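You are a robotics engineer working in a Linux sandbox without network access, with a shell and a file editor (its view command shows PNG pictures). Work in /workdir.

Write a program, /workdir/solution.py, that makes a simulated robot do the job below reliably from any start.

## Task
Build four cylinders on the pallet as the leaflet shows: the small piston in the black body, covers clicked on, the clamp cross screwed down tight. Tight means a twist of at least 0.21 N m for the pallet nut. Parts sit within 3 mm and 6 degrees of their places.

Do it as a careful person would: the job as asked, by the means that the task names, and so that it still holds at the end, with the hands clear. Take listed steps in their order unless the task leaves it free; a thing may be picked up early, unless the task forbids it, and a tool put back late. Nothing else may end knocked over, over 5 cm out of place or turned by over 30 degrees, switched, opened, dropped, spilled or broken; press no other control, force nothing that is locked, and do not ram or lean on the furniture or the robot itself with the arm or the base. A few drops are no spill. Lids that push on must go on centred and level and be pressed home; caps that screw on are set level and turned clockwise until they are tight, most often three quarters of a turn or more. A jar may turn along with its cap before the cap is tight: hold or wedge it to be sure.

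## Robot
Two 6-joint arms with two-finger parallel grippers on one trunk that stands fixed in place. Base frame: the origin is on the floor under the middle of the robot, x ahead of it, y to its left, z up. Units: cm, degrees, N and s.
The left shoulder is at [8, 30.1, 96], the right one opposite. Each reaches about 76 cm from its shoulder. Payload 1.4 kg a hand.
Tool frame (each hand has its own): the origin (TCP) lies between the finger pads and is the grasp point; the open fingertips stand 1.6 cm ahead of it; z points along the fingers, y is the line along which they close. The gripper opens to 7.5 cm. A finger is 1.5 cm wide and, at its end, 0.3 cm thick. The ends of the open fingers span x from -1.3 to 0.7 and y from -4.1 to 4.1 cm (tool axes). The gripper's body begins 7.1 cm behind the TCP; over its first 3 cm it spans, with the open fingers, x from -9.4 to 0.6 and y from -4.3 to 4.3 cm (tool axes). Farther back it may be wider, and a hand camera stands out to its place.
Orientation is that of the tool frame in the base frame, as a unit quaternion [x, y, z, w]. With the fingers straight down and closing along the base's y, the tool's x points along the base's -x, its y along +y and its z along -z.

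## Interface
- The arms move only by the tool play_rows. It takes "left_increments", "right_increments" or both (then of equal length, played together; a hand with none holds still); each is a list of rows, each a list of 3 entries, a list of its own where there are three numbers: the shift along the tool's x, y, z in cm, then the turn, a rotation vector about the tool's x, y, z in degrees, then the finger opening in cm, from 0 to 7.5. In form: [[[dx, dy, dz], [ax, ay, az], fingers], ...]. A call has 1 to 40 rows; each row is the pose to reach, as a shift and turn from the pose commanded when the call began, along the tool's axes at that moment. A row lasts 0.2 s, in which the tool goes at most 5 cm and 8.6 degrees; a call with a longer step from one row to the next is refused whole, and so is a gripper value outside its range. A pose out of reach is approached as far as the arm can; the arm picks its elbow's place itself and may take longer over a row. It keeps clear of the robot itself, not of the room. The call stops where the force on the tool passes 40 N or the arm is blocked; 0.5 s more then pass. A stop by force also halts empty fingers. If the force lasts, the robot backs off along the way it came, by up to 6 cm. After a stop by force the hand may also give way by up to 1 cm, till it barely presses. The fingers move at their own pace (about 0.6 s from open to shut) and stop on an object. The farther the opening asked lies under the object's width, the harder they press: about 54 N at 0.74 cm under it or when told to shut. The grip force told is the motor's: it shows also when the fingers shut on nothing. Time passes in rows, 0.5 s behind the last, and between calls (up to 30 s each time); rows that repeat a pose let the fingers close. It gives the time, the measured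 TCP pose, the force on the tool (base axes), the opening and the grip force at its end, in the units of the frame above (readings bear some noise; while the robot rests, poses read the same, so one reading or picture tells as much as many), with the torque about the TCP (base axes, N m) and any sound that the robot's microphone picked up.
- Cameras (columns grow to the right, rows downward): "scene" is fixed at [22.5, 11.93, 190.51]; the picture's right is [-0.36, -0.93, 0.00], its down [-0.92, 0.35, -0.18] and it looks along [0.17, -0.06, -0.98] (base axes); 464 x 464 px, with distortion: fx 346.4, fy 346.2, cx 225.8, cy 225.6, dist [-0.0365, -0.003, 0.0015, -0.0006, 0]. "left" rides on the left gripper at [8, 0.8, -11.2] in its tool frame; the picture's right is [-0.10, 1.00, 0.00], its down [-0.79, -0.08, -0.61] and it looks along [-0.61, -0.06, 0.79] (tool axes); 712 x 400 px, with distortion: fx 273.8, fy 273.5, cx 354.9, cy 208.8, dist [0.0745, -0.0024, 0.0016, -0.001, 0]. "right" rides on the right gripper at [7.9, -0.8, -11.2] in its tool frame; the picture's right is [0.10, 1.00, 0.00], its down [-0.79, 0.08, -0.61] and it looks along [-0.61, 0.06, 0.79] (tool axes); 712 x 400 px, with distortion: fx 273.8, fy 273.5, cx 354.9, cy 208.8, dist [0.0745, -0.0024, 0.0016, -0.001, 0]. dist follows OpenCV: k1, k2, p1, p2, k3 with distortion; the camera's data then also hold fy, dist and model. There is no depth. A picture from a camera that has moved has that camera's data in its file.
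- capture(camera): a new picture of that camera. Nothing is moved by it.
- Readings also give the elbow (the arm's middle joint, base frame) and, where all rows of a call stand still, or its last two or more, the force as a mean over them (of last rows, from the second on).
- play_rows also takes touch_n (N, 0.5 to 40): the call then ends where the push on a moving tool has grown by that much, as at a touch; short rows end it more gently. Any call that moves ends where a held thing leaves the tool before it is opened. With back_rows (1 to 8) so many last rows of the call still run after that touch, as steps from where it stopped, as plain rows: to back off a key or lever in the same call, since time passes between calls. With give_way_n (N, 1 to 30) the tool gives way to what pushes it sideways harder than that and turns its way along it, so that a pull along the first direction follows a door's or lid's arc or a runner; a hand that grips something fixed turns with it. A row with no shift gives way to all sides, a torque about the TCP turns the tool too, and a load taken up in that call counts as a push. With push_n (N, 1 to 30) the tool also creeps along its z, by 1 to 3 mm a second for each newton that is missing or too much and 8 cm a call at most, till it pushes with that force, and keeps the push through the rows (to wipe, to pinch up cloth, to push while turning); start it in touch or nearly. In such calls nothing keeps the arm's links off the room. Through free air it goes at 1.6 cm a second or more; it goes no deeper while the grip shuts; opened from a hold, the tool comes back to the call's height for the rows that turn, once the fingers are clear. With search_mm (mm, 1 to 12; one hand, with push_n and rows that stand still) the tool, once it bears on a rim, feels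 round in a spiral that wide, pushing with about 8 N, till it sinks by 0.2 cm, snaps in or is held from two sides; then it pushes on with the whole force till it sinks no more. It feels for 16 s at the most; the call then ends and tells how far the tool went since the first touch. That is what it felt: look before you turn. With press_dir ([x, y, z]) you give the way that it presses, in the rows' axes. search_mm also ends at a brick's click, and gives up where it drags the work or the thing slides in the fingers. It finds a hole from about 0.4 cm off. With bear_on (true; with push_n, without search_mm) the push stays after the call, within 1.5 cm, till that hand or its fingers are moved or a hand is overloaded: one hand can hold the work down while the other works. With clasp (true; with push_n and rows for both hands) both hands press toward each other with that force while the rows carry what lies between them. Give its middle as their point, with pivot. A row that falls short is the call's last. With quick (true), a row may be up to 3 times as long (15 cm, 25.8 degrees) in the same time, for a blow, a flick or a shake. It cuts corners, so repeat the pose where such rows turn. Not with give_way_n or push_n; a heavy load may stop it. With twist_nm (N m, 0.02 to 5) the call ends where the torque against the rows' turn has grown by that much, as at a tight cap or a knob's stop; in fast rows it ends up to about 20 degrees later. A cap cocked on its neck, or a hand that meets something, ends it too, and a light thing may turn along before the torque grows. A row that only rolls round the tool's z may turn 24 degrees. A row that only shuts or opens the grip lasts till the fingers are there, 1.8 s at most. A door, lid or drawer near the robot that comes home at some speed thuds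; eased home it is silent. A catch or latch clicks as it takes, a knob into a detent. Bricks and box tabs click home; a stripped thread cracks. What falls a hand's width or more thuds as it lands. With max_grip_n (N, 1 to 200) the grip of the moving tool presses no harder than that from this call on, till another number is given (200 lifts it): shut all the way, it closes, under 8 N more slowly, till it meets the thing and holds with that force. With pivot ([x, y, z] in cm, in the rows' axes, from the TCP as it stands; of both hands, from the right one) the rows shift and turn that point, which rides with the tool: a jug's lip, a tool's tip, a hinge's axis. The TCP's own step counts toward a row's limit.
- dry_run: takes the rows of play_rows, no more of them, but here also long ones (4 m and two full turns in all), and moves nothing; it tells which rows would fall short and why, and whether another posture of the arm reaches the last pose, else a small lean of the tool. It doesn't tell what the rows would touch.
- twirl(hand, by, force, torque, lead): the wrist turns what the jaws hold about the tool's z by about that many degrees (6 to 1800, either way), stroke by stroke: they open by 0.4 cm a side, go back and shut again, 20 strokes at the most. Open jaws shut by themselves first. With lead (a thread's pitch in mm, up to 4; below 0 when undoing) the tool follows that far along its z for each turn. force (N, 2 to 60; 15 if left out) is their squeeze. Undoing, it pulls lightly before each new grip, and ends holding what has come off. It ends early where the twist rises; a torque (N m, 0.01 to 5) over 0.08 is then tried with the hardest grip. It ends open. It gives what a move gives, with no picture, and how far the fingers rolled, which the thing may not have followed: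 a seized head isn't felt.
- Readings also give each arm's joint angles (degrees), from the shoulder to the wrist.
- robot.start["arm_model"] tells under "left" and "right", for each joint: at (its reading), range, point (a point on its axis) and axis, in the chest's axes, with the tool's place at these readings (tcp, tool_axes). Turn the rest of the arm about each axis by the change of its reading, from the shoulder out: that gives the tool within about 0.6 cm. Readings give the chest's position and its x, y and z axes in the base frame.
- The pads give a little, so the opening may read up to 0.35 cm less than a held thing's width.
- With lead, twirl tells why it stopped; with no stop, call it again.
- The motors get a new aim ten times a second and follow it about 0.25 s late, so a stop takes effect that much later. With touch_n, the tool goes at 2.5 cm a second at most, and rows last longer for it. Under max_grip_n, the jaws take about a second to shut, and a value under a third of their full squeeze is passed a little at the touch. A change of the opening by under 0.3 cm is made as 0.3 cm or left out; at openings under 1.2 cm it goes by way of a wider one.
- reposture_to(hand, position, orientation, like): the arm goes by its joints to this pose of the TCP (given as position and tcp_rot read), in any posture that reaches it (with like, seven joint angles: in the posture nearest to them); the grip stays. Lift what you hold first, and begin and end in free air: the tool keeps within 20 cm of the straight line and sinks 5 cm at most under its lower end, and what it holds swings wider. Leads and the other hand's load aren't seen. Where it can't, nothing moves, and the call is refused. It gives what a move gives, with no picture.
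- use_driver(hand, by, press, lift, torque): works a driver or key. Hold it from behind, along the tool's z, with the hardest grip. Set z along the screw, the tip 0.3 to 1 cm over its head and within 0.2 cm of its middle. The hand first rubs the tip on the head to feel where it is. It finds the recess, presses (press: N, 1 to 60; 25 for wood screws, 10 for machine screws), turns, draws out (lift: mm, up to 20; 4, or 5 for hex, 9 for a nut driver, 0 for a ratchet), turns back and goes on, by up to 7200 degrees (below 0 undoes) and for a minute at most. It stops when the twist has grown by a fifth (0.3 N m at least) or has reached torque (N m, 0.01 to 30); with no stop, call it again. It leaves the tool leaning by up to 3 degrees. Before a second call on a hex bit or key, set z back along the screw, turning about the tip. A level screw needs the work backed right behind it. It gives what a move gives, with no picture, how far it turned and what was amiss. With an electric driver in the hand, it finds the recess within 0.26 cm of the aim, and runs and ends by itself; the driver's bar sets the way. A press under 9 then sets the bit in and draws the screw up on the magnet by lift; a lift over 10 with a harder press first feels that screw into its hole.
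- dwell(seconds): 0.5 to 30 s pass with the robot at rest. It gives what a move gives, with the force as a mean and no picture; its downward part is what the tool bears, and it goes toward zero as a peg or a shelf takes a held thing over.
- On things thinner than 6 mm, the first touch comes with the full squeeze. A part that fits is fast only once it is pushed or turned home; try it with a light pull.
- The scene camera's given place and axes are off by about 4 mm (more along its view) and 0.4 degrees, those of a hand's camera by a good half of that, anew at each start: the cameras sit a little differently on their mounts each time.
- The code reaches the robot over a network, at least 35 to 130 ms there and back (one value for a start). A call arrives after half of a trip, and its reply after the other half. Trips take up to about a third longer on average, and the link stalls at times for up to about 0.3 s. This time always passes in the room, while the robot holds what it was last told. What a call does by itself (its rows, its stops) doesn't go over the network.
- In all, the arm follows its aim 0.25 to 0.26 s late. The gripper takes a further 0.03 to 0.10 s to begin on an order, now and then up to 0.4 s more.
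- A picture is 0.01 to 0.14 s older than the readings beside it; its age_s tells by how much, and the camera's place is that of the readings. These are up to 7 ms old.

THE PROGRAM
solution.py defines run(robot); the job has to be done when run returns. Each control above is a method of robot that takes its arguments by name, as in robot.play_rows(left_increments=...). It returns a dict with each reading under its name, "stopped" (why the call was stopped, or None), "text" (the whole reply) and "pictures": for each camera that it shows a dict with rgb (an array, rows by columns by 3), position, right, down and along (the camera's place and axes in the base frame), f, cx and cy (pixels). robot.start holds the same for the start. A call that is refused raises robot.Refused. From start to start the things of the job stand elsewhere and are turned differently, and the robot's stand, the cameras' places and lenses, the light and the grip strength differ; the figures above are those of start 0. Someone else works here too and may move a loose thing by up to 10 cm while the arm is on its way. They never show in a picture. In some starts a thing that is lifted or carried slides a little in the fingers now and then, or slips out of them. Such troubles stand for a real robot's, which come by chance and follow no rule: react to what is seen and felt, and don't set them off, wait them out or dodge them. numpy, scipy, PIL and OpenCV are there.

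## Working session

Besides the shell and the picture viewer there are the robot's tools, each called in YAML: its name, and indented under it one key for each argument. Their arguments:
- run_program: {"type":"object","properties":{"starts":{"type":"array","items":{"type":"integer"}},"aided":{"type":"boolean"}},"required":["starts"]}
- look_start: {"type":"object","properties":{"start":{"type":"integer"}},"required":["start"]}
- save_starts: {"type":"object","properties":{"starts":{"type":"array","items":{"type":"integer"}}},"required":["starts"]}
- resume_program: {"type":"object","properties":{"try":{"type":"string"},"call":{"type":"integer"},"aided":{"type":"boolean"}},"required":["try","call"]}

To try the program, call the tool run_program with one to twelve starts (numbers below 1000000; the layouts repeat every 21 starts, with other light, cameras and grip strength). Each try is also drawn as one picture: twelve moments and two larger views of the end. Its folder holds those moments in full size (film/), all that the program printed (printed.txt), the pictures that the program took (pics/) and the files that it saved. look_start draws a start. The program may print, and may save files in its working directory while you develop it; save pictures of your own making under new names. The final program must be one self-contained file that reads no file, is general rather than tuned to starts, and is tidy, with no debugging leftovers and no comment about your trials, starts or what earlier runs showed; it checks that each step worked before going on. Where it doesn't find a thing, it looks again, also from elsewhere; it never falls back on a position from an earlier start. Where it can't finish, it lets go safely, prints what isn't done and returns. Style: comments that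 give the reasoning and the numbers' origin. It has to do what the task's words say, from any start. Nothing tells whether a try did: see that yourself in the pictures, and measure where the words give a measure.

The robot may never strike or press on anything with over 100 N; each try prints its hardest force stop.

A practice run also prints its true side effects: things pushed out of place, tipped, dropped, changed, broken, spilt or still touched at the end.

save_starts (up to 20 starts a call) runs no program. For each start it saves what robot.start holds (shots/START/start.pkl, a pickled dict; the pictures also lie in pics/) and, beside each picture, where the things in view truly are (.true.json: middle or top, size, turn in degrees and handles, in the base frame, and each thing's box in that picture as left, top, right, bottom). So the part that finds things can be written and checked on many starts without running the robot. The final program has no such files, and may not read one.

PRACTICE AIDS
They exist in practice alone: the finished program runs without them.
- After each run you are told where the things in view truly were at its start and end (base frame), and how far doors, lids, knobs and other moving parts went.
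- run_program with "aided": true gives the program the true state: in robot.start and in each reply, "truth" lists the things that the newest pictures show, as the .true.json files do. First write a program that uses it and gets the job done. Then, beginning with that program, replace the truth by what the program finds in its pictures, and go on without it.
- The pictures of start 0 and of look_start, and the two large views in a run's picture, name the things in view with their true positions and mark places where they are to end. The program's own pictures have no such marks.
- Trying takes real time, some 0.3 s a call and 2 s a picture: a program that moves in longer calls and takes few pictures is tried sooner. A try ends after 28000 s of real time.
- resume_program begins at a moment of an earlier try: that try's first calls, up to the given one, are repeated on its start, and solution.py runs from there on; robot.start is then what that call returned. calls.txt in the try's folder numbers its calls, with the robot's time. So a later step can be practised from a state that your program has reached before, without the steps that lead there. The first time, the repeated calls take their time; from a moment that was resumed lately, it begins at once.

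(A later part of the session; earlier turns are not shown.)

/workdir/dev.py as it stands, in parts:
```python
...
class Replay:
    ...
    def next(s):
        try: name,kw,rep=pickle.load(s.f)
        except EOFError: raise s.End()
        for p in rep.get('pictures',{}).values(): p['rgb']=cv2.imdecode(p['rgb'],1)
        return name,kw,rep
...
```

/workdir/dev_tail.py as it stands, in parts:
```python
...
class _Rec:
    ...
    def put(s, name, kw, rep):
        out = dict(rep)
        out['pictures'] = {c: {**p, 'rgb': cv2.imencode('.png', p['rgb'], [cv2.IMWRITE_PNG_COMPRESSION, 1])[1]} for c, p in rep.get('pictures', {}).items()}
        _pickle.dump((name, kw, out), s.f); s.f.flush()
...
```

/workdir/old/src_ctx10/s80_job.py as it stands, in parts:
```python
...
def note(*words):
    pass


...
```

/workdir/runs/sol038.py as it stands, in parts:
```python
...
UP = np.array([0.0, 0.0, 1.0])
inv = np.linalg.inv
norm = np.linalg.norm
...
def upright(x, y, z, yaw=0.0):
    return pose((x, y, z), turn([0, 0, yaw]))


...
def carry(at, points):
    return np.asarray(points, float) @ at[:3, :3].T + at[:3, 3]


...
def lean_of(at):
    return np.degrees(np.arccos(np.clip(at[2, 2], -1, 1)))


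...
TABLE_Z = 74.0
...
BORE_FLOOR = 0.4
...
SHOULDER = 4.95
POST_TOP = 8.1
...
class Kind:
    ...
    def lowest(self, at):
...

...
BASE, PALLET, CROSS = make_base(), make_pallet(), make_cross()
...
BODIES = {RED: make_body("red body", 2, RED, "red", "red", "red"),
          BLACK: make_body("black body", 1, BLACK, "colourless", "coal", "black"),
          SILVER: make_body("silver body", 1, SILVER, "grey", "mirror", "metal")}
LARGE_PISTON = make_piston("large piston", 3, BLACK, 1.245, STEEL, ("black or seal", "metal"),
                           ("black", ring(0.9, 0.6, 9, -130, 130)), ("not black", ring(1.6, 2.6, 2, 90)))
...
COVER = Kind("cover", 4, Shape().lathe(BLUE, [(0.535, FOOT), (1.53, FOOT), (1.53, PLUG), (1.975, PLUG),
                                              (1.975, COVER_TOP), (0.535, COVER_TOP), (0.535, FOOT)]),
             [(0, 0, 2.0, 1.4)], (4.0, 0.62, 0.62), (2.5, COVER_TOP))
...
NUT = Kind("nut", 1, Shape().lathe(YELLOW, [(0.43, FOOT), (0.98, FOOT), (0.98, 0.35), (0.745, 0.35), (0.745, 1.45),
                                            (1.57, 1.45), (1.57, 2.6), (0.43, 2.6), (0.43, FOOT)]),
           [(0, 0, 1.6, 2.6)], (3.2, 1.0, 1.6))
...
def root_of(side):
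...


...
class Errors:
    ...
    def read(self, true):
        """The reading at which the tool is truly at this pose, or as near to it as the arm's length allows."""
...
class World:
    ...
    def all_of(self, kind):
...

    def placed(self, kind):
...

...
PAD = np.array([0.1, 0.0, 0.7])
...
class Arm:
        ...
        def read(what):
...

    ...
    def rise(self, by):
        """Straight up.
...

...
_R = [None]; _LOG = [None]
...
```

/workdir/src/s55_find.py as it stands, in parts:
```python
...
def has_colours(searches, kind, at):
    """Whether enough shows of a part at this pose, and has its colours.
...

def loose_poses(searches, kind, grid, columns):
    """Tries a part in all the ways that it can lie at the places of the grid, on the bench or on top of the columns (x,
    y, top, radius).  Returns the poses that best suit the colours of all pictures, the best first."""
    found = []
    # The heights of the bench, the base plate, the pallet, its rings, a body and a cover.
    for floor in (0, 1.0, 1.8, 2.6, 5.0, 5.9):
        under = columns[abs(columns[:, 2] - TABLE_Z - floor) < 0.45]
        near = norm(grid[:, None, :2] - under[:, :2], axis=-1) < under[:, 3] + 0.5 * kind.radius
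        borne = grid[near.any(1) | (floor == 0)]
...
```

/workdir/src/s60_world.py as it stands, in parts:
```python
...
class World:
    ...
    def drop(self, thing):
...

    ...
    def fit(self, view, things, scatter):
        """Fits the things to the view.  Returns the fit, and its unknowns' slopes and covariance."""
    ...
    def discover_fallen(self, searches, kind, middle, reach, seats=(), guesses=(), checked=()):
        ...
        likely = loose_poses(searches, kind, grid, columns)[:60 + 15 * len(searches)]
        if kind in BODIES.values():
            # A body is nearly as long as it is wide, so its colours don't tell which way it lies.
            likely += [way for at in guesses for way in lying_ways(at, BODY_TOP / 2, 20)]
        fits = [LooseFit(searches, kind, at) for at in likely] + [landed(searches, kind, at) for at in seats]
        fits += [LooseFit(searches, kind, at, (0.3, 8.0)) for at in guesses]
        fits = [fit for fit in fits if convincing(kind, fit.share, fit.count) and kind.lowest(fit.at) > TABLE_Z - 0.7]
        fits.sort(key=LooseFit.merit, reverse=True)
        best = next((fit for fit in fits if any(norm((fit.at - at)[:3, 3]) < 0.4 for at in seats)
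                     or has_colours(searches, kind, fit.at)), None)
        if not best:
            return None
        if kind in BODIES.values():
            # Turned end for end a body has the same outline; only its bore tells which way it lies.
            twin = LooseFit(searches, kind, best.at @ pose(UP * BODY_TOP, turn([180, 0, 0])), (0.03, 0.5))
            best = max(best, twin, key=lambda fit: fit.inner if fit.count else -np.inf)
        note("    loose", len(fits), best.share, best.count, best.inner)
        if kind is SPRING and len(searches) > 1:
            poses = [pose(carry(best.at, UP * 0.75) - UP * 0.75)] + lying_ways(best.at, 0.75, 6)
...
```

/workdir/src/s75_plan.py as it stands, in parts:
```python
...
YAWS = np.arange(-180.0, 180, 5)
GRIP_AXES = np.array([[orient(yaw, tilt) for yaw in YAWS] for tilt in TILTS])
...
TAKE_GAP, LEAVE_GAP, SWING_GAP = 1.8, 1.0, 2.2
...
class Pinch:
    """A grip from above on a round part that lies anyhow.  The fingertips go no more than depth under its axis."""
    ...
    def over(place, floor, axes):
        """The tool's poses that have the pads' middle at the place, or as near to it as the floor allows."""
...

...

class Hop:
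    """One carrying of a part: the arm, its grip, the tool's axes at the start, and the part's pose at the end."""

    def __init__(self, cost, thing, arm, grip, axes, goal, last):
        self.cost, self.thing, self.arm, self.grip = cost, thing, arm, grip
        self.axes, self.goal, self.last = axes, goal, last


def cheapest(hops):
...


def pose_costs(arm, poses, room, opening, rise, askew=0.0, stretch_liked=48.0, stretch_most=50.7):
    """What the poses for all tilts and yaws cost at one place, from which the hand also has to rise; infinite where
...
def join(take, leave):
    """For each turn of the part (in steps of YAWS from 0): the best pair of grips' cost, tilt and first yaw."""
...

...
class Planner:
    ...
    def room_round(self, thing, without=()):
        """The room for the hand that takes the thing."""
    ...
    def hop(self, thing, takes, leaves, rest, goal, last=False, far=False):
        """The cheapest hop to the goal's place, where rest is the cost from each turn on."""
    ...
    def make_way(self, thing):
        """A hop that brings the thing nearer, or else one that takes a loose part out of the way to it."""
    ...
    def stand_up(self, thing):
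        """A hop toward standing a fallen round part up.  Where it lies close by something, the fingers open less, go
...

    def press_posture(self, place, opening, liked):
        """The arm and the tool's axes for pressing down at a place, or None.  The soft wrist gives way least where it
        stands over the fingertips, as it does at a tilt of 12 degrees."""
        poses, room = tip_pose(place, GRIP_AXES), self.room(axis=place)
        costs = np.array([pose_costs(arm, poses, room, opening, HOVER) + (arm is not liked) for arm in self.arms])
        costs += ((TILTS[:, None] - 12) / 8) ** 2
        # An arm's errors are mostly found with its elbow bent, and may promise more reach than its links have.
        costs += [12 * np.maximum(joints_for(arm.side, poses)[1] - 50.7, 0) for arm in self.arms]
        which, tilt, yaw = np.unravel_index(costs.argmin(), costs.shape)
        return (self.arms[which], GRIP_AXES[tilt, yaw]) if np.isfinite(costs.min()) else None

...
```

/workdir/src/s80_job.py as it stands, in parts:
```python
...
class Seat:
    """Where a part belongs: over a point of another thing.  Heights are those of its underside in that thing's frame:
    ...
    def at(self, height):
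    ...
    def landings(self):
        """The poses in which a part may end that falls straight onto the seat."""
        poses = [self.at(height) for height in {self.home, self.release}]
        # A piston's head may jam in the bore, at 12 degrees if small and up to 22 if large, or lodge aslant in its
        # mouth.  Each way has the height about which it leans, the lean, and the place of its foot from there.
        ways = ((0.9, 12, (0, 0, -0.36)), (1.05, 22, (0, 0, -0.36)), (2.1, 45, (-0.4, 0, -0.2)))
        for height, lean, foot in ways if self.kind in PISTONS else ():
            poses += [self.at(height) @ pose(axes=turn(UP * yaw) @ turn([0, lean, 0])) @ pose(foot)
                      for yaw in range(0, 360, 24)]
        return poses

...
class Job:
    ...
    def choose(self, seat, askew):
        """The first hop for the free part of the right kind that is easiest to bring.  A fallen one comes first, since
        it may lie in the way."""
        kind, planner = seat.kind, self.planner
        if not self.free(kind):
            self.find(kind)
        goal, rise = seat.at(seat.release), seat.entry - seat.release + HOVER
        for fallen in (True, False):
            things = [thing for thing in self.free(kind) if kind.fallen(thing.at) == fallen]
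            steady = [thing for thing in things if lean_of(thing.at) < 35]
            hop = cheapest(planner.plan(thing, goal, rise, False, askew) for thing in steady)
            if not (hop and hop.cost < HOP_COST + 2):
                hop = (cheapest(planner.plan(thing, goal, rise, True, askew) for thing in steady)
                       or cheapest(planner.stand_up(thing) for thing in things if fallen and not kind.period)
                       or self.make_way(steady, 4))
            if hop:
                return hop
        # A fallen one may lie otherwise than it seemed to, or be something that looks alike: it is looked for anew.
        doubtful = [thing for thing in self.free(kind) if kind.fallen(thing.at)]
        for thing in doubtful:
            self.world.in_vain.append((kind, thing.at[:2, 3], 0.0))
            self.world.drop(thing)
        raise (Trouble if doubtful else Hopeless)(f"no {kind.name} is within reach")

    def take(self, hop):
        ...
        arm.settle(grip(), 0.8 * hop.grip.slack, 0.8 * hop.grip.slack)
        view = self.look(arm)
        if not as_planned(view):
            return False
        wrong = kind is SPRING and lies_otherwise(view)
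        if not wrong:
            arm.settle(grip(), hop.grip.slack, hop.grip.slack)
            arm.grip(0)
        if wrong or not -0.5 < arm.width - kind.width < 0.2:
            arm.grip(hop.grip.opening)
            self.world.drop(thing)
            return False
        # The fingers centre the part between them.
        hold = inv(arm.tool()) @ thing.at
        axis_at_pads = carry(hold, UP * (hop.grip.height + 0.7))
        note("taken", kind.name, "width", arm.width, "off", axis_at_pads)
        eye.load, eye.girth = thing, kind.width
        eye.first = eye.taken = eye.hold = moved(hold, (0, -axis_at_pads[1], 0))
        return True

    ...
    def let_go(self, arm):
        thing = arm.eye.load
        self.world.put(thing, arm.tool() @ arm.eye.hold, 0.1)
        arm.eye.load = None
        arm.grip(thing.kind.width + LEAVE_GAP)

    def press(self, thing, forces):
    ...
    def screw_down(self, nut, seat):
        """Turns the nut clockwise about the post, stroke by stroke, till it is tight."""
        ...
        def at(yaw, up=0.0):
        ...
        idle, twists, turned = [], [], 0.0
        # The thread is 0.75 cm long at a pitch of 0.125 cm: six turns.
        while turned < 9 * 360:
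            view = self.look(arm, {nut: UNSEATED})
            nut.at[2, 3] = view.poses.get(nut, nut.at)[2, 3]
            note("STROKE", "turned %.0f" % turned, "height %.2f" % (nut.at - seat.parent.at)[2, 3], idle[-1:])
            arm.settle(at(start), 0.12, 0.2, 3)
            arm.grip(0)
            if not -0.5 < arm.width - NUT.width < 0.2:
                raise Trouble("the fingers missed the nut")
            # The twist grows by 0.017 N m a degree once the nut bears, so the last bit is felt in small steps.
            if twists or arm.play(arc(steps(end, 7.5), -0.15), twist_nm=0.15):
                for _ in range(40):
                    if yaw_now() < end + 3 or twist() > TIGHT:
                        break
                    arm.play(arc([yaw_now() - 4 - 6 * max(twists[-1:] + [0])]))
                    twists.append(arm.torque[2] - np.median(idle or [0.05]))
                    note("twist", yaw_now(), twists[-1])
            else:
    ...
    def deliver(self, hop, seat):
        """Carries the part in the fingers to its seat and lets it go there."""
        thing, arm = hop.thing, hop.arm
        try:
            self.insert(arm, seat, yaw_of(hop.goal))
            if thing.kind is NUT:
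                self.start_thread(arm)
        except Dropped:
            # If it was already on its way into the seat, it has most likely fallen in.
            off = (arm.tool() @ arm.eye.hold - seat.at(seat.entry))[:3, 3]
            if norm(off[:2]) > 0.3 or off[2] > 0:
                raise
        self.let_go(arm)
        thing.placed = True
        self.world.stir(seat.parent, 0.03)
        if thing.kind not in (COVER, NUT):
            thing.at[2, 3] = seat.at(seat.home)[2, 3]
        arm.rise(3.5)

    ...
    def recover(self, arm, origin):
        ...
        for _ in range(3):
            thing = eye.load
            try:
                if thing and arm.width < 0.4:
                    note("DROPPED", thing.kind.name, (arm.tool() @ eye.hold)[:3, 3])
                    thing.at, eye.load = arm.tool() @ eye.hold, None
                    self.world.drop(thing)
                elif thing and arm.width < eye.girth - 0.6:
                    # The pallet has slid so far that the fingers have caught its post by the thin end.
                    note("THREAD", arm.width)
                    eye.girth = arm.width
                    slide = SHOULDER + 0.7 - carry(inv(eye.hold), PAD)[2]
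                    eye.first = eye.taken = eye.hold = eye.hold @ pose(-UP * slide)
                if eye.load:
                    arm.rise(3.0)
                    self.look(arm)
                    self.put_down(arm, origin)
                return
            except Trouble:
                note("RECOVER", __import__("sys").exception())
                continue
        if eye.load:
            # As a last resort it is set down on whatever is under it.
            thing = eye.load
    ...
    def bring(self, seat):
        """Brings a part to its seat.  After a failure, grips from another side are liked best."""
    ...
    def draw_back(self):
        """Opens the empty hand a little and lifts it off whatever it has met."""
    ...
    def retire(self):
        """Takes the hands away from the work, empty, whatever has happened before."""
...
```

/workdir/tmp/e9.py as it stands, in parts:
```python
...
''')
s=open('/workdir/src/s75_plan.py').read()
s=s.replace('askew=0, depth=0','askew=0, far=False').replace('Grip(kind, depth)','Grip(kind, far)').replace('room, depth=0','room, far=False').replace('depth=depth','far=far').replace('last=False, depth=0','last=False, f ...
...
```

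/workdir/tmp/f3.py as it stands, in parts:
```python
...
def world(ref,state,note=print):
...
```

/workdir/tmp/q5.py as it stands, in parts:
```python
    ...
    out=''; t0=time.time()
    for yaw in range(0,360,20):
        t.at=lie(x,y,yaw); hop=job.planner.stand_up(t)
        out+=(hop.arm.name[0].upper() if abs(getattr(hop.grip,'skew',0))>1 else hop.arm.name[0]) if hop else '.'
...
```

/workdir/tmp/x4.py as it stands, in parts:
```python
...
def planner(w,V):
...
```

```bash
cd /workdir && for r in runs/03[678]_start*; do n=$(grep -n "down to 7.8" $r/log.txt | tail -1 | cut -d: -f1); [ -z "$n" ] && continue; echo "${r: -4} $(grep 'HOP nut' $r/log.txt | tail -1 | grep -o 'tilt.*yaw [-0-9]*') $(sed -n "$((n-1)),$((n+2))p" $r/log.txt | grep -v 'down to' | sed -E 's/ +/ /g; s/^\[[0-9 ]+\] //; s/ F .*//' | tr '\n' '|')"; done | cut -c1-230
```

```text
2157 tilt 30 yaw 15 r 2 rows [51.39 1.85 85.33] lag [ 0.02 -0.06 -0.57]|r 7 rows [51.38 2.12 85.27] lag [ 0. -0.18 -0.48]|r 1 rows [51.39 2.17 85.31] lag [-0.01 -0.23 -0.52]|
2158 tilt 25 yaw -15 r 2 rows [50.87 -3.37 85.42] lag [-0.02 -0.09 -0.46]|r 8 rows [50.96 -3.21 85.36] lag [-0.09 -0.07 -0.41]|r 1 rows [50.97 -3.19 85.44] lag [-0.1 -0.09 -0.49]|
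2159 tilt 25 yaw 20 r 5 rows [46.96 7.07 85.44] lag [-0.15 0.18 -0.94]|r 6 rows [46.9 7.29 85.39] lag [-0.07 0.15 -0.88]|r 1 rows [46.96 7.33 85.28] lag [-0.13 0.11 -0.77]|
2160 tilt 35 yaw -5 r 6 rows [50.77 6.42 85.35] lag [ 0.01 0.02 -0.13]|r 6 rows [50.75 6.64 85.44] lag [-0.01 -0.08 -0.25]|r 1 rows [50.65 6.56 84.81] lag [ 0.09 -0.01 0.38]|
2161 tilt 40 yaw 25 r 2 rows [51.79 11.45 85.42] lag [ 0.03 0.13 -0.14]|r 4 rows [51.69 11.64 85.45] lag [ 0.07 0. -0.26]|r 1 rows [51.67 11.6 85.45] lag [ 0.09 0.04 -0.26]|
2162 tilt 35 yaw -5 r 2 rows [51.13 6.57 85.42] lag [ 0.03 0.03 -0.55]|r 5 rows [50.97 6.81 85.36] lag [ 0.08 -0.08 -0.44]|r 1 rows [50.99 6.78 85.32] lag [ 0.06 -0.05 -0.4 ]|
2163 tilt 25 yaw -65 l 2 rows [51.35 11.81 85.44] lag [-0.01 0.07 -0.27]|l 8 rows [51.6 12.01 85.41] lag [-0.06 -0.03 -0.28]|l 1 rows [51.56 11.99 85.36] lag [-0.02 -0.01 -0.23]|
2164 tilt 35 yaw -10 r 2 rows [56.36 1.57 85.33] lag [0.18 0.08 0.01]|r 4 rows [56.31 1.8 85.37] lag [ 0.13 0.03 -0.03]|r 1 rows [56.42 1.79 85.59] lag [ 0.02 0.05 -0.25]|
2166 tilt 25 yaw 5 r 2 rows [46.72 1.86 85.17] lag [-0.1 -0.05 -0.44]|r 8 rows [46.61 2.31 85.12] lag [-0.07 -0.08 -0.41]|r 1 rows [46.59 2.26 85.1 ] lag [-0.04 -0.03 -0.39]|
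2167 tilt 50 yaw 0 r 8 rows [56. 11.84 85.28] lag [0.15 0.2 0.28]|r 4 rows [55.86 12.14 85.35] lag [0.1 0. 0.07]|r 1 rows [55.98 12.1 85.58] lag [-0.02 0.04 -0.16]|
2168 tilt 25 yaw -50 l 1 rows [55.59 7.42 85.56] lag [ 0.1 -0.05 0.06]|l 6 rows [55.65 7.47 85.59] lag [ 0.03 -0.05 0.06]|l 1 rows [55.77 7.41 85.84] lag [-0.09 0.01 -0.19]|
2133 tilt 30 yaw -5 r 2 rows [51.48 2.07 85.46] lag [ 0.03 0.08 -0.24]|r 6 rows [51.45 2.23 85.5 ] lag [ 0.03 0.04 -0.26]|r 1 rows [51.54 2.27 85.4 ] lag [-0.06 0. -0.15]|
2134 tilt 20 yaw -20 r 4 rows [45.92 2.41 85.36] lag [ 0.09 0.06 -0.32]|r 8 rows [46.05 2.62 85.45] lag [-0.11 -0.02 -0.45]|r 1 rows [46.03 2.6 85.42] lag [-0.09 0. -0.42]|
2135 tilt 25 yaw 45 r 3 rows [46.17 6.83 85.54] lag [-0.06 -0.12 -0.38]|r 7 rows [46.16 6.9 85.39] lag [-0.01 0.09 -0.14]|r 1 rows [46.14 6.93 85.44] lag [ 0.01 0.06 -0.19]|
2136 tilt 30 yaw 15 r 2 rows [51.38 1.95 85.34] lag [-0.07 0.04 -0.3 ]|r 6 rows [51.34 2.18 85.32] lag [-0.03 0.07 -0.28]|r 1 rows [51.35 2.22 85.35] lag [-0.04 0.03 -0.31]|
2138 tilt 25 yaw 20 r 5 rows [46.97 7.04 85.4 ] lag [ 0.01 -0.15 -0.59]|r 7 rows [46.97 7.22 85.37] lag [-0.02 -0.05 -0.61]|r 1 rows [46.99 7.34 85.41] lag [-0.04 -0.18 -0.65]|
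2139 tilt 35 yaw -5 r 2 rows [50.72 6.31 85.25] lag [ 0.01 0.06 -0.37]|r 6 rows [50.59 6.62 85.33] lag [ 0.04 -0.04 -0.52]|r 1 rows [50.61 6.59 85.34] lag [ 0.02 -0.01 -0.53]|
2140 tilt 40 yaw 25 r 2 rows [51.78 11.67 85.3 ] lag [ 0.01 0.08 -0.32]|r 4 rows [51.61 11.92 85.27] lag [ 0.05 -0.01 -0.3 ]|r 1 rows [51.63 11.95 85.31] lag [ 0.03 -0.04 -0.34]|
2141 tilt 35 yaw -5 r 3 rows [50.99 6.77 85.4 ] lag [ 0.09 -0.02 -0.38]|r 5 rows [50.77 7.14 85.34] lag [ 0.25 -0.15 -0.37]|r 1 rows [50.84 7.08 85.42] lag [ 0.18 -0.09 -0.45]|
2142 tilt 25 yaw -65 l 2 rows [51.53 11.77 85.35] lag [ 0.12 -0.01 -0.43]|l 8 rows [51.72 11.93 85.36] lag [ 0.05 -0.09 -0.44]|l 1 rows [51.77 11.89 85.28] lag [-0. -0.05 -0.36]|
2143 tilt 35 yaw -10 r 2 rows [56.83 1.88 85.33] lag [-0.01 0.05 -0.29]|r 4 rows [56.79 2.05 85.31] lag [-0.02 -0.01 -0.27]|r 1 rows [56.89 2.02 85.08] lag [-0.12 0.01 -0.04]|
2144 tilt 30 yaw -5 r 2 rows [55.8 -3.5 85.58] lag [-0.49 -0.32 -0.49]|r 7 rows [55.98 -3.2 85.61] lag [-0.61 -0.14 -0.44]|r 1 rows [55.94 -3.19 85.62] lag [-0.57 -0.14 -0.44]|
2169 tilt 50 yaw -45 r 2 rows [55.7 11.42 85.21] lag [ 0.03 -0.03 -0.37]|r 4 rows [55.66 11.54 85.2 ] lag [-0.03 0.03 -0.42]|r 1 rows [55.67 11.61 85.11] lag [-0.04 -0.05 -0.33]|
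2170 tilt 30 yaw -55 l 2 rows [51.51 6.98 85.41] lag [ 0.08 0.01 -0.27]|l 8 rows [51.65 6.96 85.43] lag [ 0.09 0.08 -0.3 ]|l 1 rows [51.83 6.98 85.24] lag [-0.1 0.07 -0.11]|
2171 tilt 35 yaw -50 r 2 rows [51.18 6.85 85.45] lag [-0.17 0.03 -0.53]|r 5 rows [51.1 7.03 85.35] lag [-0.21 0.06 -0.34]|r 1 rows [51.11 7.05 85.37] lag [-0.22 0.04 -0.36]|
2172 tilt 30 yaw -15 r 2 rows [56.8 -3.05 85.48] lag [-0. 0.21 -0.31]|r 5 rows [56.77 -2.87 85.47] lag [ 0.07 0.06 -0.29]|r 1 rows [56.79 -2.9 85.41] lag [ 0.05 0.09 -0.23]|
2173 tilt 35 yaw -50 l 2 rows [57.13 -3.11 85.39] lag [ 0.06 -0.15 -0.13]|l 6 rows [58.21 -3.65 86.93] lag [-0.78 0.44 -1.92]|l 1 rows [57.45 -3.18 85.65] lag [-0.05 0.02 -0.48]|
2174 tilt 20 yaw -10 r 2 rows [50.76 -3.2 85.29] lag [ 0.04 0.09 -0.18]|r 8 rows [50.84 -3.08 85.24] lag [ 0.01 0.17 -0.13]|r 1 rows [50.92 -3. 84.99] lag [-0.07 0.09 0.11]|
2175 tilt 30 yaw -5 r 5 rows [51.47 1.54 85.42] lag [-0.15 0.12 0.41]|r 6 rows [51.41 1.84 85.4 ] lag [-0.16 -0.06 0.4 ]|r 1 rows [51.54 1.84 85.47] lag [-0.29 -0.06 0.34]|
2176 tilt 20 yaw -20 r 2 rows [45.88 2.43 85.43] lag [ 0.01 0.04 -0.45]|r 8 rows [45.98 2.6 85.36] lag [-0.17 0.1 -0.37]|r 1 rows [45.89 2.72 85.19] lag [-0.09 -0.03 -0.2 ]|
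2177 tilt 25 yaw 45 r 2 rows [46.13 6.75 85.34] lag [-0.18 0.04 -0.36]|r 7 rows [46.17 6.89 85.29] lag [-0.16 0.14 -0.36]|r 1 rows [46.22 7. 85.11] lag [-0.21 0.03 -0.18]|
2178 tilt 30 yaw 15 r 5 rows [51.22 1.99 85.44] lag [ 0.11 0.2 -0.26]|r 6 rows [51.13 2.26 85.45] lag [ 0.05 0.06 -0.25]|r 1 rows [51.18 2.19 85.42] lag [ 0. 0.13 -0.22]|
2179 tilt 25 yaw -15 r 2 rows [50.77 -3.29 85.42] lag [-0.07 -0.01 -0.29]|r 8 rows [50.81 -3.03 85.45] lag [-0.13 -0.03 -0.34]|r 1 rows [50.83 -3.06 85.43] lag [-0.15 0. -0.32]|
2186 tilt 30 yaw -5 r 2 rows [55.84 -3.46 85.61] lag [-0.11 -0.02 -0.34]|r 7 rows [55.99 -3.2 85.67] lag [-0.21 -0.1 -0.43]|r 1 rows [55.95 -3.2 85.56] lag [-0.17 -0.09 -0.3 ]|
```

```bash
cd /workdir && python - <<'E'
p='src/s80_job.py'; s=open(p).read()
def rep(a,b):
    global s
    assert s.count(a)==1,(a,s.count(a)); s=s.replace(a,b)
rep('''        poses = [self.at(height) for height in {self.home, self.release}]
''','''        poses = [self.at(height) for height in {self.home, (self.home + self.release) / 2, self.release}]
''')
rep('''            if not -0.5 < arm.width - NUT.width < 0.2:
                raise''','''            if not -0.5 < arm.width - NUT.width < 0.2:
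                self.world.drop(nut)
                raise''')
rep('''        if thing.kind not in (COVER, NUT):
            thing.at[2, 3] = seat.at(seat.home)[2, 3]
''','''        # The post centres the nut and its thread holds it up, wherever the hand was read while it turned.
        if thing.kind is NUT:
            thing.at[:3, 3] = seat.at(seat.release)[:3, 3]
        elif thing.kind is not COVER:
            thing.at[2, 3] = seat.at(seat.home)[2, 3]
''')
rep('''                       or cheapest(planner.stand_up(thing) for thing in things if fallen and not kind.period)
                       or self.make_way(steady, 4))
''','''                       or cheapest(planner.stand_up(thing) for thing in round_ones)
                       or self.make_way(steady, 4) or cheapest(planner.fetch(thing) for thing in round_ones))
''')
rep('''            steady = [thing for thing in things if lean_of(thing.at) < 35]
''','''            steady = [thing for thing in things if lean_of(thing.at) < 35]
            round_ones = things if fallen and not kind.period else []
''')
rep('''        if wrong or not -0.5 < arm.width - kind.width < 0.2:
''','''        # The pads give by up to 0.35 cm.  A grabbed part may lie between them any way round.
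        girth = max(arm.width, kind.width) if isinstance(hop.grip, Grab) else kind.width
        if wrong or not -0.5 < arm.width - girth < 0.2:
''')
rep('''        eye.load, eye.girth = thing, kind.width
''','''        eye.load, eye.girth = thing, girth
''')
rep('''        arm.grip(thing.kind.width + LEAVE_GAP)
''','''        arm.grip(max(thing.kind.width, arm.width) + LEAVE_GAP)
''')
rep('''                    # The pallet has slid so far that the fingers have caught its post by the thin end.
                    note("THREAD", arm.width)
                    eye.girth = arm.width
                    slide = SHOULDER + 0.7 - carry(inv(eye.hold), PAD)[2]
                    eye.first = eye.taken = eye.hold = eye.hold @ pose(-UP * slide)
''','''                    note("THREAD", arm.width)
                    eye.girth = arm.width
                    if thing.kind is PALLET:
                        # It has slid so far that the fingers have caught its post by the thin end.
                        slide = SHOULDER + 0.7 - carry(inv(eye.hold), PAD)[2]
                        eye.first = eye.taken = eye.hold = eye.hold @ pose(-UP * slide)
''')
open(p,'w').write(s)

p='src/s75_plan.py'; s=open(p).read()
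rep('''class Hop:
''','''class Grab:
    """The last resort for a fallen part that lies where the fingers can't close square to it.  They come down wide open
    and close on its middle; it turns between them till it is held."""

    def __init__(self, kind):
        self.kind, self.height, self.slack = kind, kind.height / 2 - 0.7, 0.15
        self.opening = min(np.hypot(kind.height, 2 * kind.radius) + TAKE_GAP, 7.5)

    def pose(self, at, axes):
        return Pinch.over(carry(at, UP * self.kind.height / 2), max(self.kind.lowest(at), TABLE_Z), axes)


class Hop:
''')
rep('''    def press_posture(self''','''    def fetch(self, thing):
        """The hop that grabs a fallen part and lays it down as it is, nearer the arm and in the open, or None."""
        grip, here, room, hops = Grab(thing.kind), self.room_round(thing), self.room([thing]), []
        poses = grip.pose(thing.at, GRIP_AXES)
        # It turns about its middle as the hand turns, and comes down to the bench from whatever it lay on.
        middle = pose((*carry(thing.at, UP * thing.kind.height / 2)[:2], max(thing.kind.lowest(thing.at), TABLE_Z)))
        for arm in self.arms:
            takes = pose_costs(arm, poses, here, grip.opening, 4.5)
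            spots = self.spots(thing, room, [52.0, 25.0 * arm.side], 5.0, 8) if np.isfinite(takes).any() else ()
            for spot, _ in spots:
                leaves = pose_costs(arm, spot @ inv(middle) @ poses, room, grip.opening, 4.5)
                cost, tilt, yaw = join(takes, leaves)
                k = cost.argmin()
                goal = spot @ upright(0, 0, 0, YAWS[k] + 180) @ inv(middle) @ thing.at
                far = max(norm(spot[:2, 3] - root_of(arm.side)[:2]) - 48, 0)
                hops.append(Hop(cost[k] + far, thing, arm, grip, GRIP_AXES[tilt[k], yaw[k]], goal, False))
        return cheapest(hops)

    def press_posture(self''')
open(p,'w').write(s)

p='src/s60_world.py'; s=open(p).read()
rep('''        best = next((fit for fit in fits if any(norm((fit.at - at)[:3, 3]) < 0.4 for at in seats)
                     or has_colours(searches, kind, fit.at)), None)
''','''        best = next((fit for fit in fits if any(norm((fit.at - at)[:3, 3]) < 0.4 for at in seats)
                     or has_colours(searches, kind, fit.at) and not pierces(kind, fit.at, columns)), None)
''')
open(p,'w').write(s)
p='src/s55_find.py'; s=open(p).read()
rep('''def loose_poses(''','''def pierces(kind, at, columns):
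    """Whether a part at this pose would have its axis inside one of the columns (x, y, top, radius), which makes it a
    likeness of what has been built.  A rod or the post may well be in its hole."""
    axis = carry(at, np.outer((0.25, 0.5, 0.75), UP * kind.height))[:, None]
    inside = (norm(axis[..., :2] - columns[:, :2], axis=-1) < columns[:, 3] - 0.2) & (axis[..., 2] < columns[:, 2] - 0.3)
    return (inside & (columns[:, 3] > 0.7)).any()


def loose_poses(''')
open(p,'w').write(s)
E
sed -i 's/t.at=lie(x,y,yaw); hop=job.planner.stand_up(t)/t.at=lie(x,y,yaw); hop=job.planner.fetch(t); print(yaw,hop and (hop.arm.name,round(hop.cost,1),round(180-G["lean_of"](hop.axes)),hop.goal[:3,3],round(G["lean_of"](hop.goal)))) if yaw%120==0 else 0/' tmp/q5.py; sed -i 's/range(0,360,20)/range(0,360,40)/' tmp/q5.py; python tmp/q5.py "[(64.6,2.4),(64,-20),(62,25),(68,-10),(70,10),(72,-30),(63,-3)]"
```

```text
0 None
120 ('left', np.float64(1.5), 40, array([55.12, 29.23, 75.36]), 101)
240 ('left', np.float64(2.5), 40, array([53.  , 32.26, 75.36]), 101)
(64.6, 2.4) .llllllll 3s
0 ('right', np.float64(0.6), 35, array([ 43.82, -32.42,  75.36]), 101)
120 ('right', np.float64(0.2), 30, array([ 46.58, -35.18,  75.36]), 101)
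240 ('right', np.float64(0.2), 30, array([ 47.29, -31.15,  75.36]), 101)
(64, -20) rrrrrrrrr 3s
0 ('left', np.float64(0.2), 30, array([50.75, 29.8 , 75.36]), 101)
120 ('left', np.float64(0.0), 25, array([54.29, 28.15, 75.36]), 101)
240 ('left', np.float64(0.0), 25, array([53.95, 32.05, 75.36]), 101)
(62, 25) lllllllll 4s
0 ('right', np.float64(2.8), 50, array([ 43.95, -32.05,  75.36]), 101)
120 ('right', np.float64(1.7), 45, array([ 46.2 , -35.25,  75.36]), 101)
240 ('right', np.float64(1.2), 40, array([ 47.73, -31.55,  75.36]), 101)
(68, -10) rrrrrrrrr 4s
0 ('left', np.float64(4.2), 54, array([45.82, 20.42, 75.36]), 101)
120 ('left', np.float64(2.0), 45, array([54.73, 28.55, 75.36]), 101)
240 ('left', np.float64(2.6), 50, array([53.39, 32.22, 75.36]), 101)
(70, 10) lllllllll 4s
0 ('right', np.float64(3.5), 52, array([ 43.75, -32.8 ,  75.36]), 101)
120 ('right', np.float64(1.8), 45, array([ 46.95, -35.05,  75.36]), 101)
240 ('right', np.float64(1.8), 45, array([ 47.29, -31.15,  75.36]), 101)
(72, -30) rrrrrrrrr 4s
0 ('right', np.float64(3.2), 50, array([ 44.87, -31.04,  75.36]), 101)
120 ('right', np.float64(5.0), 35, array([ 46.2 , -35.25,  75.36]), 101)
240 ('right', np.float64(1.7), 35, array([ 47.45, -31.27,  75.36]), 101)
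(63, -3) rrlrrrrrr 5s
```

```bash
cd /workdir && python - <<'E'
p='src/s80_job.py'; s=open(p).read()
a='''girth = max(arm.width, kind.width) if isinstance'''
assert a in s
s=s.replace(a,'''girth = max(arm.width, min(kind.width, kind.height)) if isinstance''')
open(p,'w').write(s)
E
cat build.sh; tail -12 dev_tail.py; ls runs/038_start2173/state | sort -n | tail -2
cat > tmp/ex_two.py <<'E'
RESUME = '/workdir/runs/038_start2174/state/302.pkl'
def after(job):
    w = job.world
    if w.placed(CROSS):
        for a in job.arms:
            a.aim = a.reading
        left = job.arms[0]; job.parked = {job.arms[1]}; job.resumed = 0
        left.grip(5.4); left.rise(3.0)
        seat = Seat(NUT, w.all_of(PALLET)[0], (0, 0), 7.12, POST_TOP, 7.8, 0.2)
        nut = w.all_of(NUT)[0]; w.put(nut, seat.at(9.8), 0.1); nut.placed = True
        try:
            job.screw_down(nut, seat)
        except Trouble as t:
            note('FAILURE', t); job.draw_back(); job.bring(seat)
        print('done', job.twist)
    else:
        body = min((t for t in w.things if t.kind in BODIES.values() and t.placed), key=lambda t: norm(t.at[:2, 3] - (47.35, -6.47)))
        job.resumed = 0
        job.bring(Seat(LARGE_PISTON, body, (0, 0), BORE_FLOOR, 2.8, slack=0.8)); print('done')
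    job.retire()
E
```

```text
#!/bin/bash
# build.sh [extra file]: the development build; "final": without the harness
cd /workdir
if [ "$1" = final ]; then cat src/s*.py | grep -v -e '^ *note(' -e '# dev$' > solution.py; else cat src/s*.py $1 dev_tail.py > solution.py; fi
python -m py_compile solution.py && wc -l solution.py
    def run(robot):
        job = _restore(robot, RESUME); job.resumed = 1
        job.survey = lambda: None
        if 'after' in globals(): after(job)
        else: _finish(job)
_run = run
def run(robot):
    _R[0] = robot if getattr(type(robot), 'replay', 0) is True else _Rec(robot)
    _LOG[0] = open('log.txt', 'w'); t0 = _time.time()
    try: _run(_R[0])
    except Exception: note(_tb.format_exc()); print("\n".join(l[:150] for l in _tb.format_exc().split("\n") if "^^" not in l)[-500:])
    print('real %.0f cpu %.0f' % (_time.time() - t0, _time.process_time()))
546.pkl
569.pkl
```

```bash
cd /workdir && python - <<'E'
p='tmp/ex_two.py'; s=open(p).read()
s=s.replace("RESUME = '/workdir/runs/038_start2174/state/302.pkl'","""class _P:
    def __fspath__(s): return '/workdir/runs/038_start2173/state/569.pkl' if _R[0].start['t'] > 600 else '/workdir/runs/038_start2174/state/302.pkl'
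RESUME = _P()""")
open(p,'w').write(s)
E
./build.sh tmp/ex_two.py; sed -n '300,304p' runs/038_start2174/calls.txt | cut -c1-120; sed -n '600,604p' runs/038_start2173/calls.txt | cut -c1-120
```

```text
2990 solution.py
300 349.7 s play_rows
301 351.0 s play_rows
302 351.1 s capture
303 355.6 s play_rows
304 358.4 s play_rows
600 747.8 s play_rows
601 748.6 s play_rows
602 750.1 s play_rows
603 751.6 s play_rows
604 751.7 s capture
```

resume_program:
  try: "038_start2174"
  call: 302

```text
start 2174: the program ran to its end; ended at 1191 s after 357 calls; force stops 0; side effects: none; picture: runs/039_start2174/film.png
truly, at the start (base frame, cm): cylinder pallet middle [56.7, 20.2, 78.0], turned -85.0 degrees; cylinder body middle [58.8, 34.7, 75.6], turned 11.0 degrees; large piston middle [57.3, 8.7, 76.3], turned -3.0 degrees; return spring middle [37.9, -47.9, 74.8], turned 140.0 degrees; cylinder body middle [37.1, 0.2, 75.6], turned 163.0 degrees; small piston middle [44.9, -34.9, 76.3], turned 90.0 degrees; return spring middle [65.1, 1.4, 74.8], turned -42.0 degrees; cylinder body middle [32.6, 13.4, 75.6], turned -37.0 degrees; large piston middle [39.7, -43.2, 76.3], turned 124.0 degrees; return spring middle [33.4, -18.4, 74.8], turned 95.0 degrees; cylinder body middle [43.0, 31.5, 75.6], turned 122.0 degrees; large piston middle [42.4, 12.3, 76.3], turned 34.0 degrees; return spring middle [56.8, -43.3, 74.8], turned -118.0 degrees; clamp cross middle [57.6, -22.0, 75.1], turned 88.0 degrees; cylinder cover middle [34.5, -8.4, 74.7], turned 129.0 degrees; cylinder cover middle [34.1, 27.5, 74.7], turned 170.0 degrees
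truly, at the end (base frame, cm): cylinder pallet middle [51.5, -3.0, 79.0], turned -90.0 degrees; cylinder body middle [54.9, 0.4, 77.4], turned -79.0 degrees; large piston middle [67.2, 2.9, 74.9], turned -93.0 degrees; return spring middle [37.9, -47.9, 74.8], turned 140.0 degrees; cylinder body middle [54.9, -6.5, 77.4], turned 97.0 degrees; small piston middle [54.9, -6.5, 78.5], turned 120.0 degrees; return spring middle [65.1, 0.9, 74.8], turned -40.0 degrees; cylinder body middle [48.1, 0.3, 77.4], turned -42.0 degrees; large piston middle [48.1, 0.3, 78.5], turned 179.0 degrees; return spring middle [33.4, -18.4, 74.8], turned 95.0 degrees; cylinder body middle [48.1, -6.4, 77.4], turned 118.0 degrees; large piston middle [54.9, 0.4, 78.5], turned 30.0 degrees; return spring middle [56.8, -43.3, 74.8], turned -118.0 degrees; clamp cross middle [57.6, -22.0, 75.1], turned 88.0 degrees; cylinder cover middle [34.5, -8.4, 74.7], turned 129.0 degrees; cylinder cover middle [34.1, 27.5, 74.7], turned 170.0 degrees
"solution.py", line 2902, in after
    job.bring(Seat(LARGE_PISTON, body, (0, 0), BORE_FLOOR, 2.8, slack=0.8)); print('done')
  File "solution.py", line 2972, in _b
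    self.resumed = 0; _dump(self); return _bring(self, seat)
  File "solution.py", line 2796, in bring
    hop = self.choose(seat, (0, 30, -30)[failures % 3])
  File "solution.py", line 2402, in choose
    raise (Trouble if doubtful else Hopeless)(f"no {kind.name} is within reach")
<run_path>.Trouble: no large piston is within reach

real 1076 cpu 509
```

resume_program:
  try: "038_start2173"
  call: 602

```text
start 2173: the program ran to its end; ended at 1090 s after 194 calls; force stops 0; side effects: none; picture: runs/040_start2173/film.png
truly, at the start (base frame, cm): cylinder pallet middle [70.5, 33.0, 78.0], turned -17.0 degrees; cylinder body middle [34.4, 8.7, 75.6], turned -46.0 degrees; large piston middle [67.0, -1.0, 76.3], turned 6.0 degrees; return spring middle [63.9, -36.5, 74.8], turned -4.0 degrees; cylinder body middle [42.8, -2.0, 75.6], turned 53.0 degrees; small piston middle [50.3, -20.0, 76.3], turned 29.0 degrees; return spring middle [48.7, -36.0, 74.8], turned 88.0 degrees; cylinder body middle [37.1, 21.1, 75.6], turned -83.0 degrees; large piston middle [39.9, -38.5, 76.3], turned -34.0 degrees; return spring middle [31.5, -11.7, 74.8], turned 162.0 degrees; cylinder body middle [60.9, 18.6, 75.6], turned -39.0 degrees; large piston middle [48.5, -42.5, 76.3], turned 25.0 degrees; return spring middle [38.0, -22.1, 74.8], turned -165.0 degrees; clamp cross middle [62.3, -23.4, 75.1], turned -63.0 degrees; cylinder cover middle [53.6, 21.4, 74.7], turned 101.0 degrees; cylinder cover middle [36.5, -29.1, 74.7], turned 59.0 degrees
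truly, at the end (base frame, cm): cylinder pallet middle [56.5, -3.0, 79.0], turned -90.0 degrees; cylinder body middle [59.9, 0.3, 77.4], turned -89.0 degrees; large piston middle [53.1, -6.4, 78.5], turned 0.0 degrees; cylinder body middle [59.8, -6.5, 77.4], turned 77.0 degrees; small piston middle [59.8, -6.5, 78.5], turned 43.0 degrees; cylinder body middle [53.2, 0.4, 77.4], turned -99.0 degrees; large piston middle [59.9, 0.3, 78.5], turned 24.0 degrees; cylinder body middle [53.1, -6.4, 77.4], turned -37.0 degrees; large piston middle [53.2, 0.4, 78.5], turned 69.0 degrees; clamp cross middle [56.5, -3.0, 81.1], turned -2.0 degrees; cylinder cover middle [59.8, -6.5, 79.2], turned 75.0 degrees; cylinder cover middle [53.2, 0.4, 79.2], turned -6.0 degrees; cylinder cover middle [59.9, 0.3, 79.2], turned 40.0 degrees; cylinder cover middle [53.1, -6.4, 79.2], turned 153.0 degrees; pallet nut middle [56.5, -3.0, 83.5], turned 77.0 degrees; yellow patch lead middle [39.0, 58.0, 74.3]
done 0.455
real 483 cpu 35
```

```bash
cd /workdir; grep -n "HOP\|taken\|stands\|FAIL\|DROP\|FALLEN\|STANCE\|NOT SEEN\|RECOVER\|gap " runs/039_start2174/log.txt | cut -c1-170 | head -40; grep -n "FAIL\|FALLEN\|STROKE\|stands" runs/040_start2173/log.txt | cut -c1-120 | head -12; ls runs/039_start2174/look | head -20 | tr '\n' ' '
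```

```text
46:[38 396] FALLEN? large piston [42.1  -4.58 75.6 ] lean 47
64:[50 415] FALLEN? large piston [52.86 -2.11 78.27] lean 120
78:[59 427] FALLEN? large piston [45.57 -8.03 81.08] lean 80
92:[68 447] FALLEN? large piston [53.95  1.37 78.96] lean 115
112:[82 482] FALLEN? large piston [ 75.33 -10.03  75.28] lean 91
124:[89 494] FALLEN large piston [ 73.76 -10.65  76.59] lean 120
125:[89 494] FAILURE no large piston is within reach
137:[99 505] FALLEN? large piston [ 75.25 -13.46  75.41] lean 89
150:[111 517] FALLEN? large piston [75.84 -9.88 74.18] lean 6
161:[120 531] FALLEN? large piston [82.72 -7.87 74.46] lean 40
178:[135 551] FALLEN? large piston [64.45  2.63 75.1 ] lean 58
189:[144 563] FALLEN large piston [64.6   2.4  75.29] lean 101
190:[144 563] FAILURE no large piston is within reach
196:[148 574] FALLEN? large piston [64.42  2.08 75.49] lean 95
204:[154 586] FALLEN large piston [64.6   2.39 75.31] lean 101
205:[154 586] FAILURE no large piston is within reach
211:[158 597] FALLEN? large piston [64.62  2.3  75.36] lean 102
219:[164 610] FALLEN large piston [64.57  2.38 75.34] lean 101
220:[164 610] FAILURE no large piston is within reach
226:[168 622] FALLEN? large piston [ 75.23 -11.16  75.56] lean 108
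234:[174 633] FALLEN? large piston [ 75.23 -14.86  75.73] lean 75
242:[180 650] FALLEN? large piston [64.4   2.07 75.52] lean 93
250:[186 667] FALLEN large piston [64.53  2.37 75.34] lean 101
251:[186 667] FAILURE no large piston is within reach
257:[190 678] FALLEN? large piston [ 75.54 -10.69  75.48] lean 78
265:[196 690] FALLEN? large piston [ 75.11 -11.17  75.53] lean 102
277:[206 722] FALLEN? large piston [51.82 -1.75 82.72] lean 114
291:[218 758] FALLEN? large piston [47.94 -3.8  75.22] lean 31
302:[227 774] FALLEN? large piston [51.35 -5.82 75.27] lean 23
310:[233 802] FALLEN? large piston [65.62  2.07 74.61] lean 85
318:[239 828] FALLEN large piston [64.57  2.35 75.38] lean 105
319:[239 828] FAILURE no large piston is within reach
325:[243 840] FALLEN? large piston [ 74.89 -14.44  74.97] lean 64
334:[250 858] FALLEN? large piston [54.13  0.44 79.4 ] lean 19
347:[261 907] FALLEN? large piston [47.47 -3.74 75.15] lean 26
355:[267 921] FALLEN? large piston [ 75.14 -10.13  75.59] lean 76
364:[274 948] FALLEN? large piston [52.44 -6.17 77.97] lean 110
374:[282 979] FALLEN? large piston [ 75.12 -11.04  75.46] lean 94
382:[288 988] FALLEN? large piston [ 74.98 -14.32  75.57] lean 83
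390:[294 1001] FALLEN? large piston [ 82.78 -10.22  74.13] lean 35
10:[11 758] STROKE turned 0 height 9.80 []
14:[14 762] FAILURE the fingers missed the nut
19:[17 765] FALLEN? nut [57.48 -3.32 82.88] lean 0
30:[26 778] FALLEN nut [57.44 -3.29 82.88] lean 0
38:[32 786] STROKE turned 0 height 7.87 []
48:[41 799] STROKE turned 80 height 7.85 [np.float64(0.1)]
57:[49 811] STROKE turned 160 height 7.82 [np.float64(0.08)]
64:[55 822] STROKE turned 239 height 7.79 [np.float64(0.07)]
71:[61 833] STROKE turned 317 height 7.76 [np.float64(0.07)]
78:[67 843] STROKE turned 397 height 7.73 [np.float64(0.08)]
85:[73 854] STROKE turned 476 height 7.74 [np.float64(0.02)]
91:[78 865] STROKE turned 555 height 7.65 [np.float64(0.06)]
0007.jpg 0010.jpg 0013.jpg 0019.jpg 0022.jpg 0025.jpg 0028.jpg 0031.jpg 0034.jpg 0038.jpg 0041.jpg 0044.jpg 0047.jpg 0050.jpg 0053.jpg 0056.jpg 0059.jpg 0062.jpg 0065.jpg 0068.jpg 
```

```bash
cd /workdir && cat build.sh && wc -l src/*.py && ls runs | tail -20 && cat tmp/lint.py
```

```text
#!/bin/bash
# build.sh [extra file]: the development build; "final": without the harness
cd /workdir
if [ "$1" = final ]; then cat src/s*.py | grep -v -e '^ *note(' -e '# dev$' > solution.py; else cat src/s*.py $1 dev_tail.py > solution.py; fi
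python -m py_compile solution.py && wc -l solution.py
    22 src/s00_head.py
    76 src/s10_geom.py
   127 src/s20_shape.py
   195 src/s30_parts.py
   217 src/s40_fit.py
    60 src/s45_hand.py
   106 src/s50_kin.py
   255 src/s55_find.py
   427 src/s60_world.py
    74 src/s65_room.py
   243 src/s70_arm.py
   355 src/s75_plan.py
   724 src/s80_job.py
  2881 total
sol017.py
sol019.py
sol020.py
sol021.py
sol022.py
sol023.py
sol024.py
sol025.py
sol026.py
sol027.py
sol028.py
sol029.py
sol030.py
sol031.py
sol033.py
sol034.py
sol035.py
sol036.py
sol037.py
sol038.py
import ast,builtins,sys
t=ast.parse(open('/workdir/solution.py').read())
top=set(dir(builtins))
for n in ast.walk(t):
    if isinstance(n,(ast.FunctionDef,ast.ClassDef)): top.add(n.name)
    elif isinstance(n,ast.Name) and isinstance(n.ctx,ast.Store): top.add(n.id)
    elif isinstance(n,ast.arg): top.add(n.arg)
    elif isinstance(n,(ast.Import,ast.ImportFrom)): top|={(a.asname or a.name).split('.')[0] for a in n.names}
    elif isinstance(n,ast.ExceptHandler) and n.name: top.add(n.name)
print('undefined',{n.id for n in ast.walk(t) if isinstance(n,ast.Name) and n.id not in top})
used={n.id for n in ast.walk(t) if isinstance(n,ast.Name) and isinstance(n.ctx,ast.Load)}|{n.attr for n in ast.walk(t) if isinstance(n,ast.Attribute) and isinstance(n.ctx,ast.Load)}
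print('unused',{n.name for n in ast.walk(t) if isinstance(n,(ast.FunctionDef,ast.ClassDef)) and n.name not in used and n.name[0]!='_'}|{n.id for n in ast.walk(t) if isinstance(n,ast.Name) and n.id not in used and n.id!='_'}|{n.attr for n in ast.walk(t) if isinstance(n,ast.Attribute) and n.attr not in used})
```

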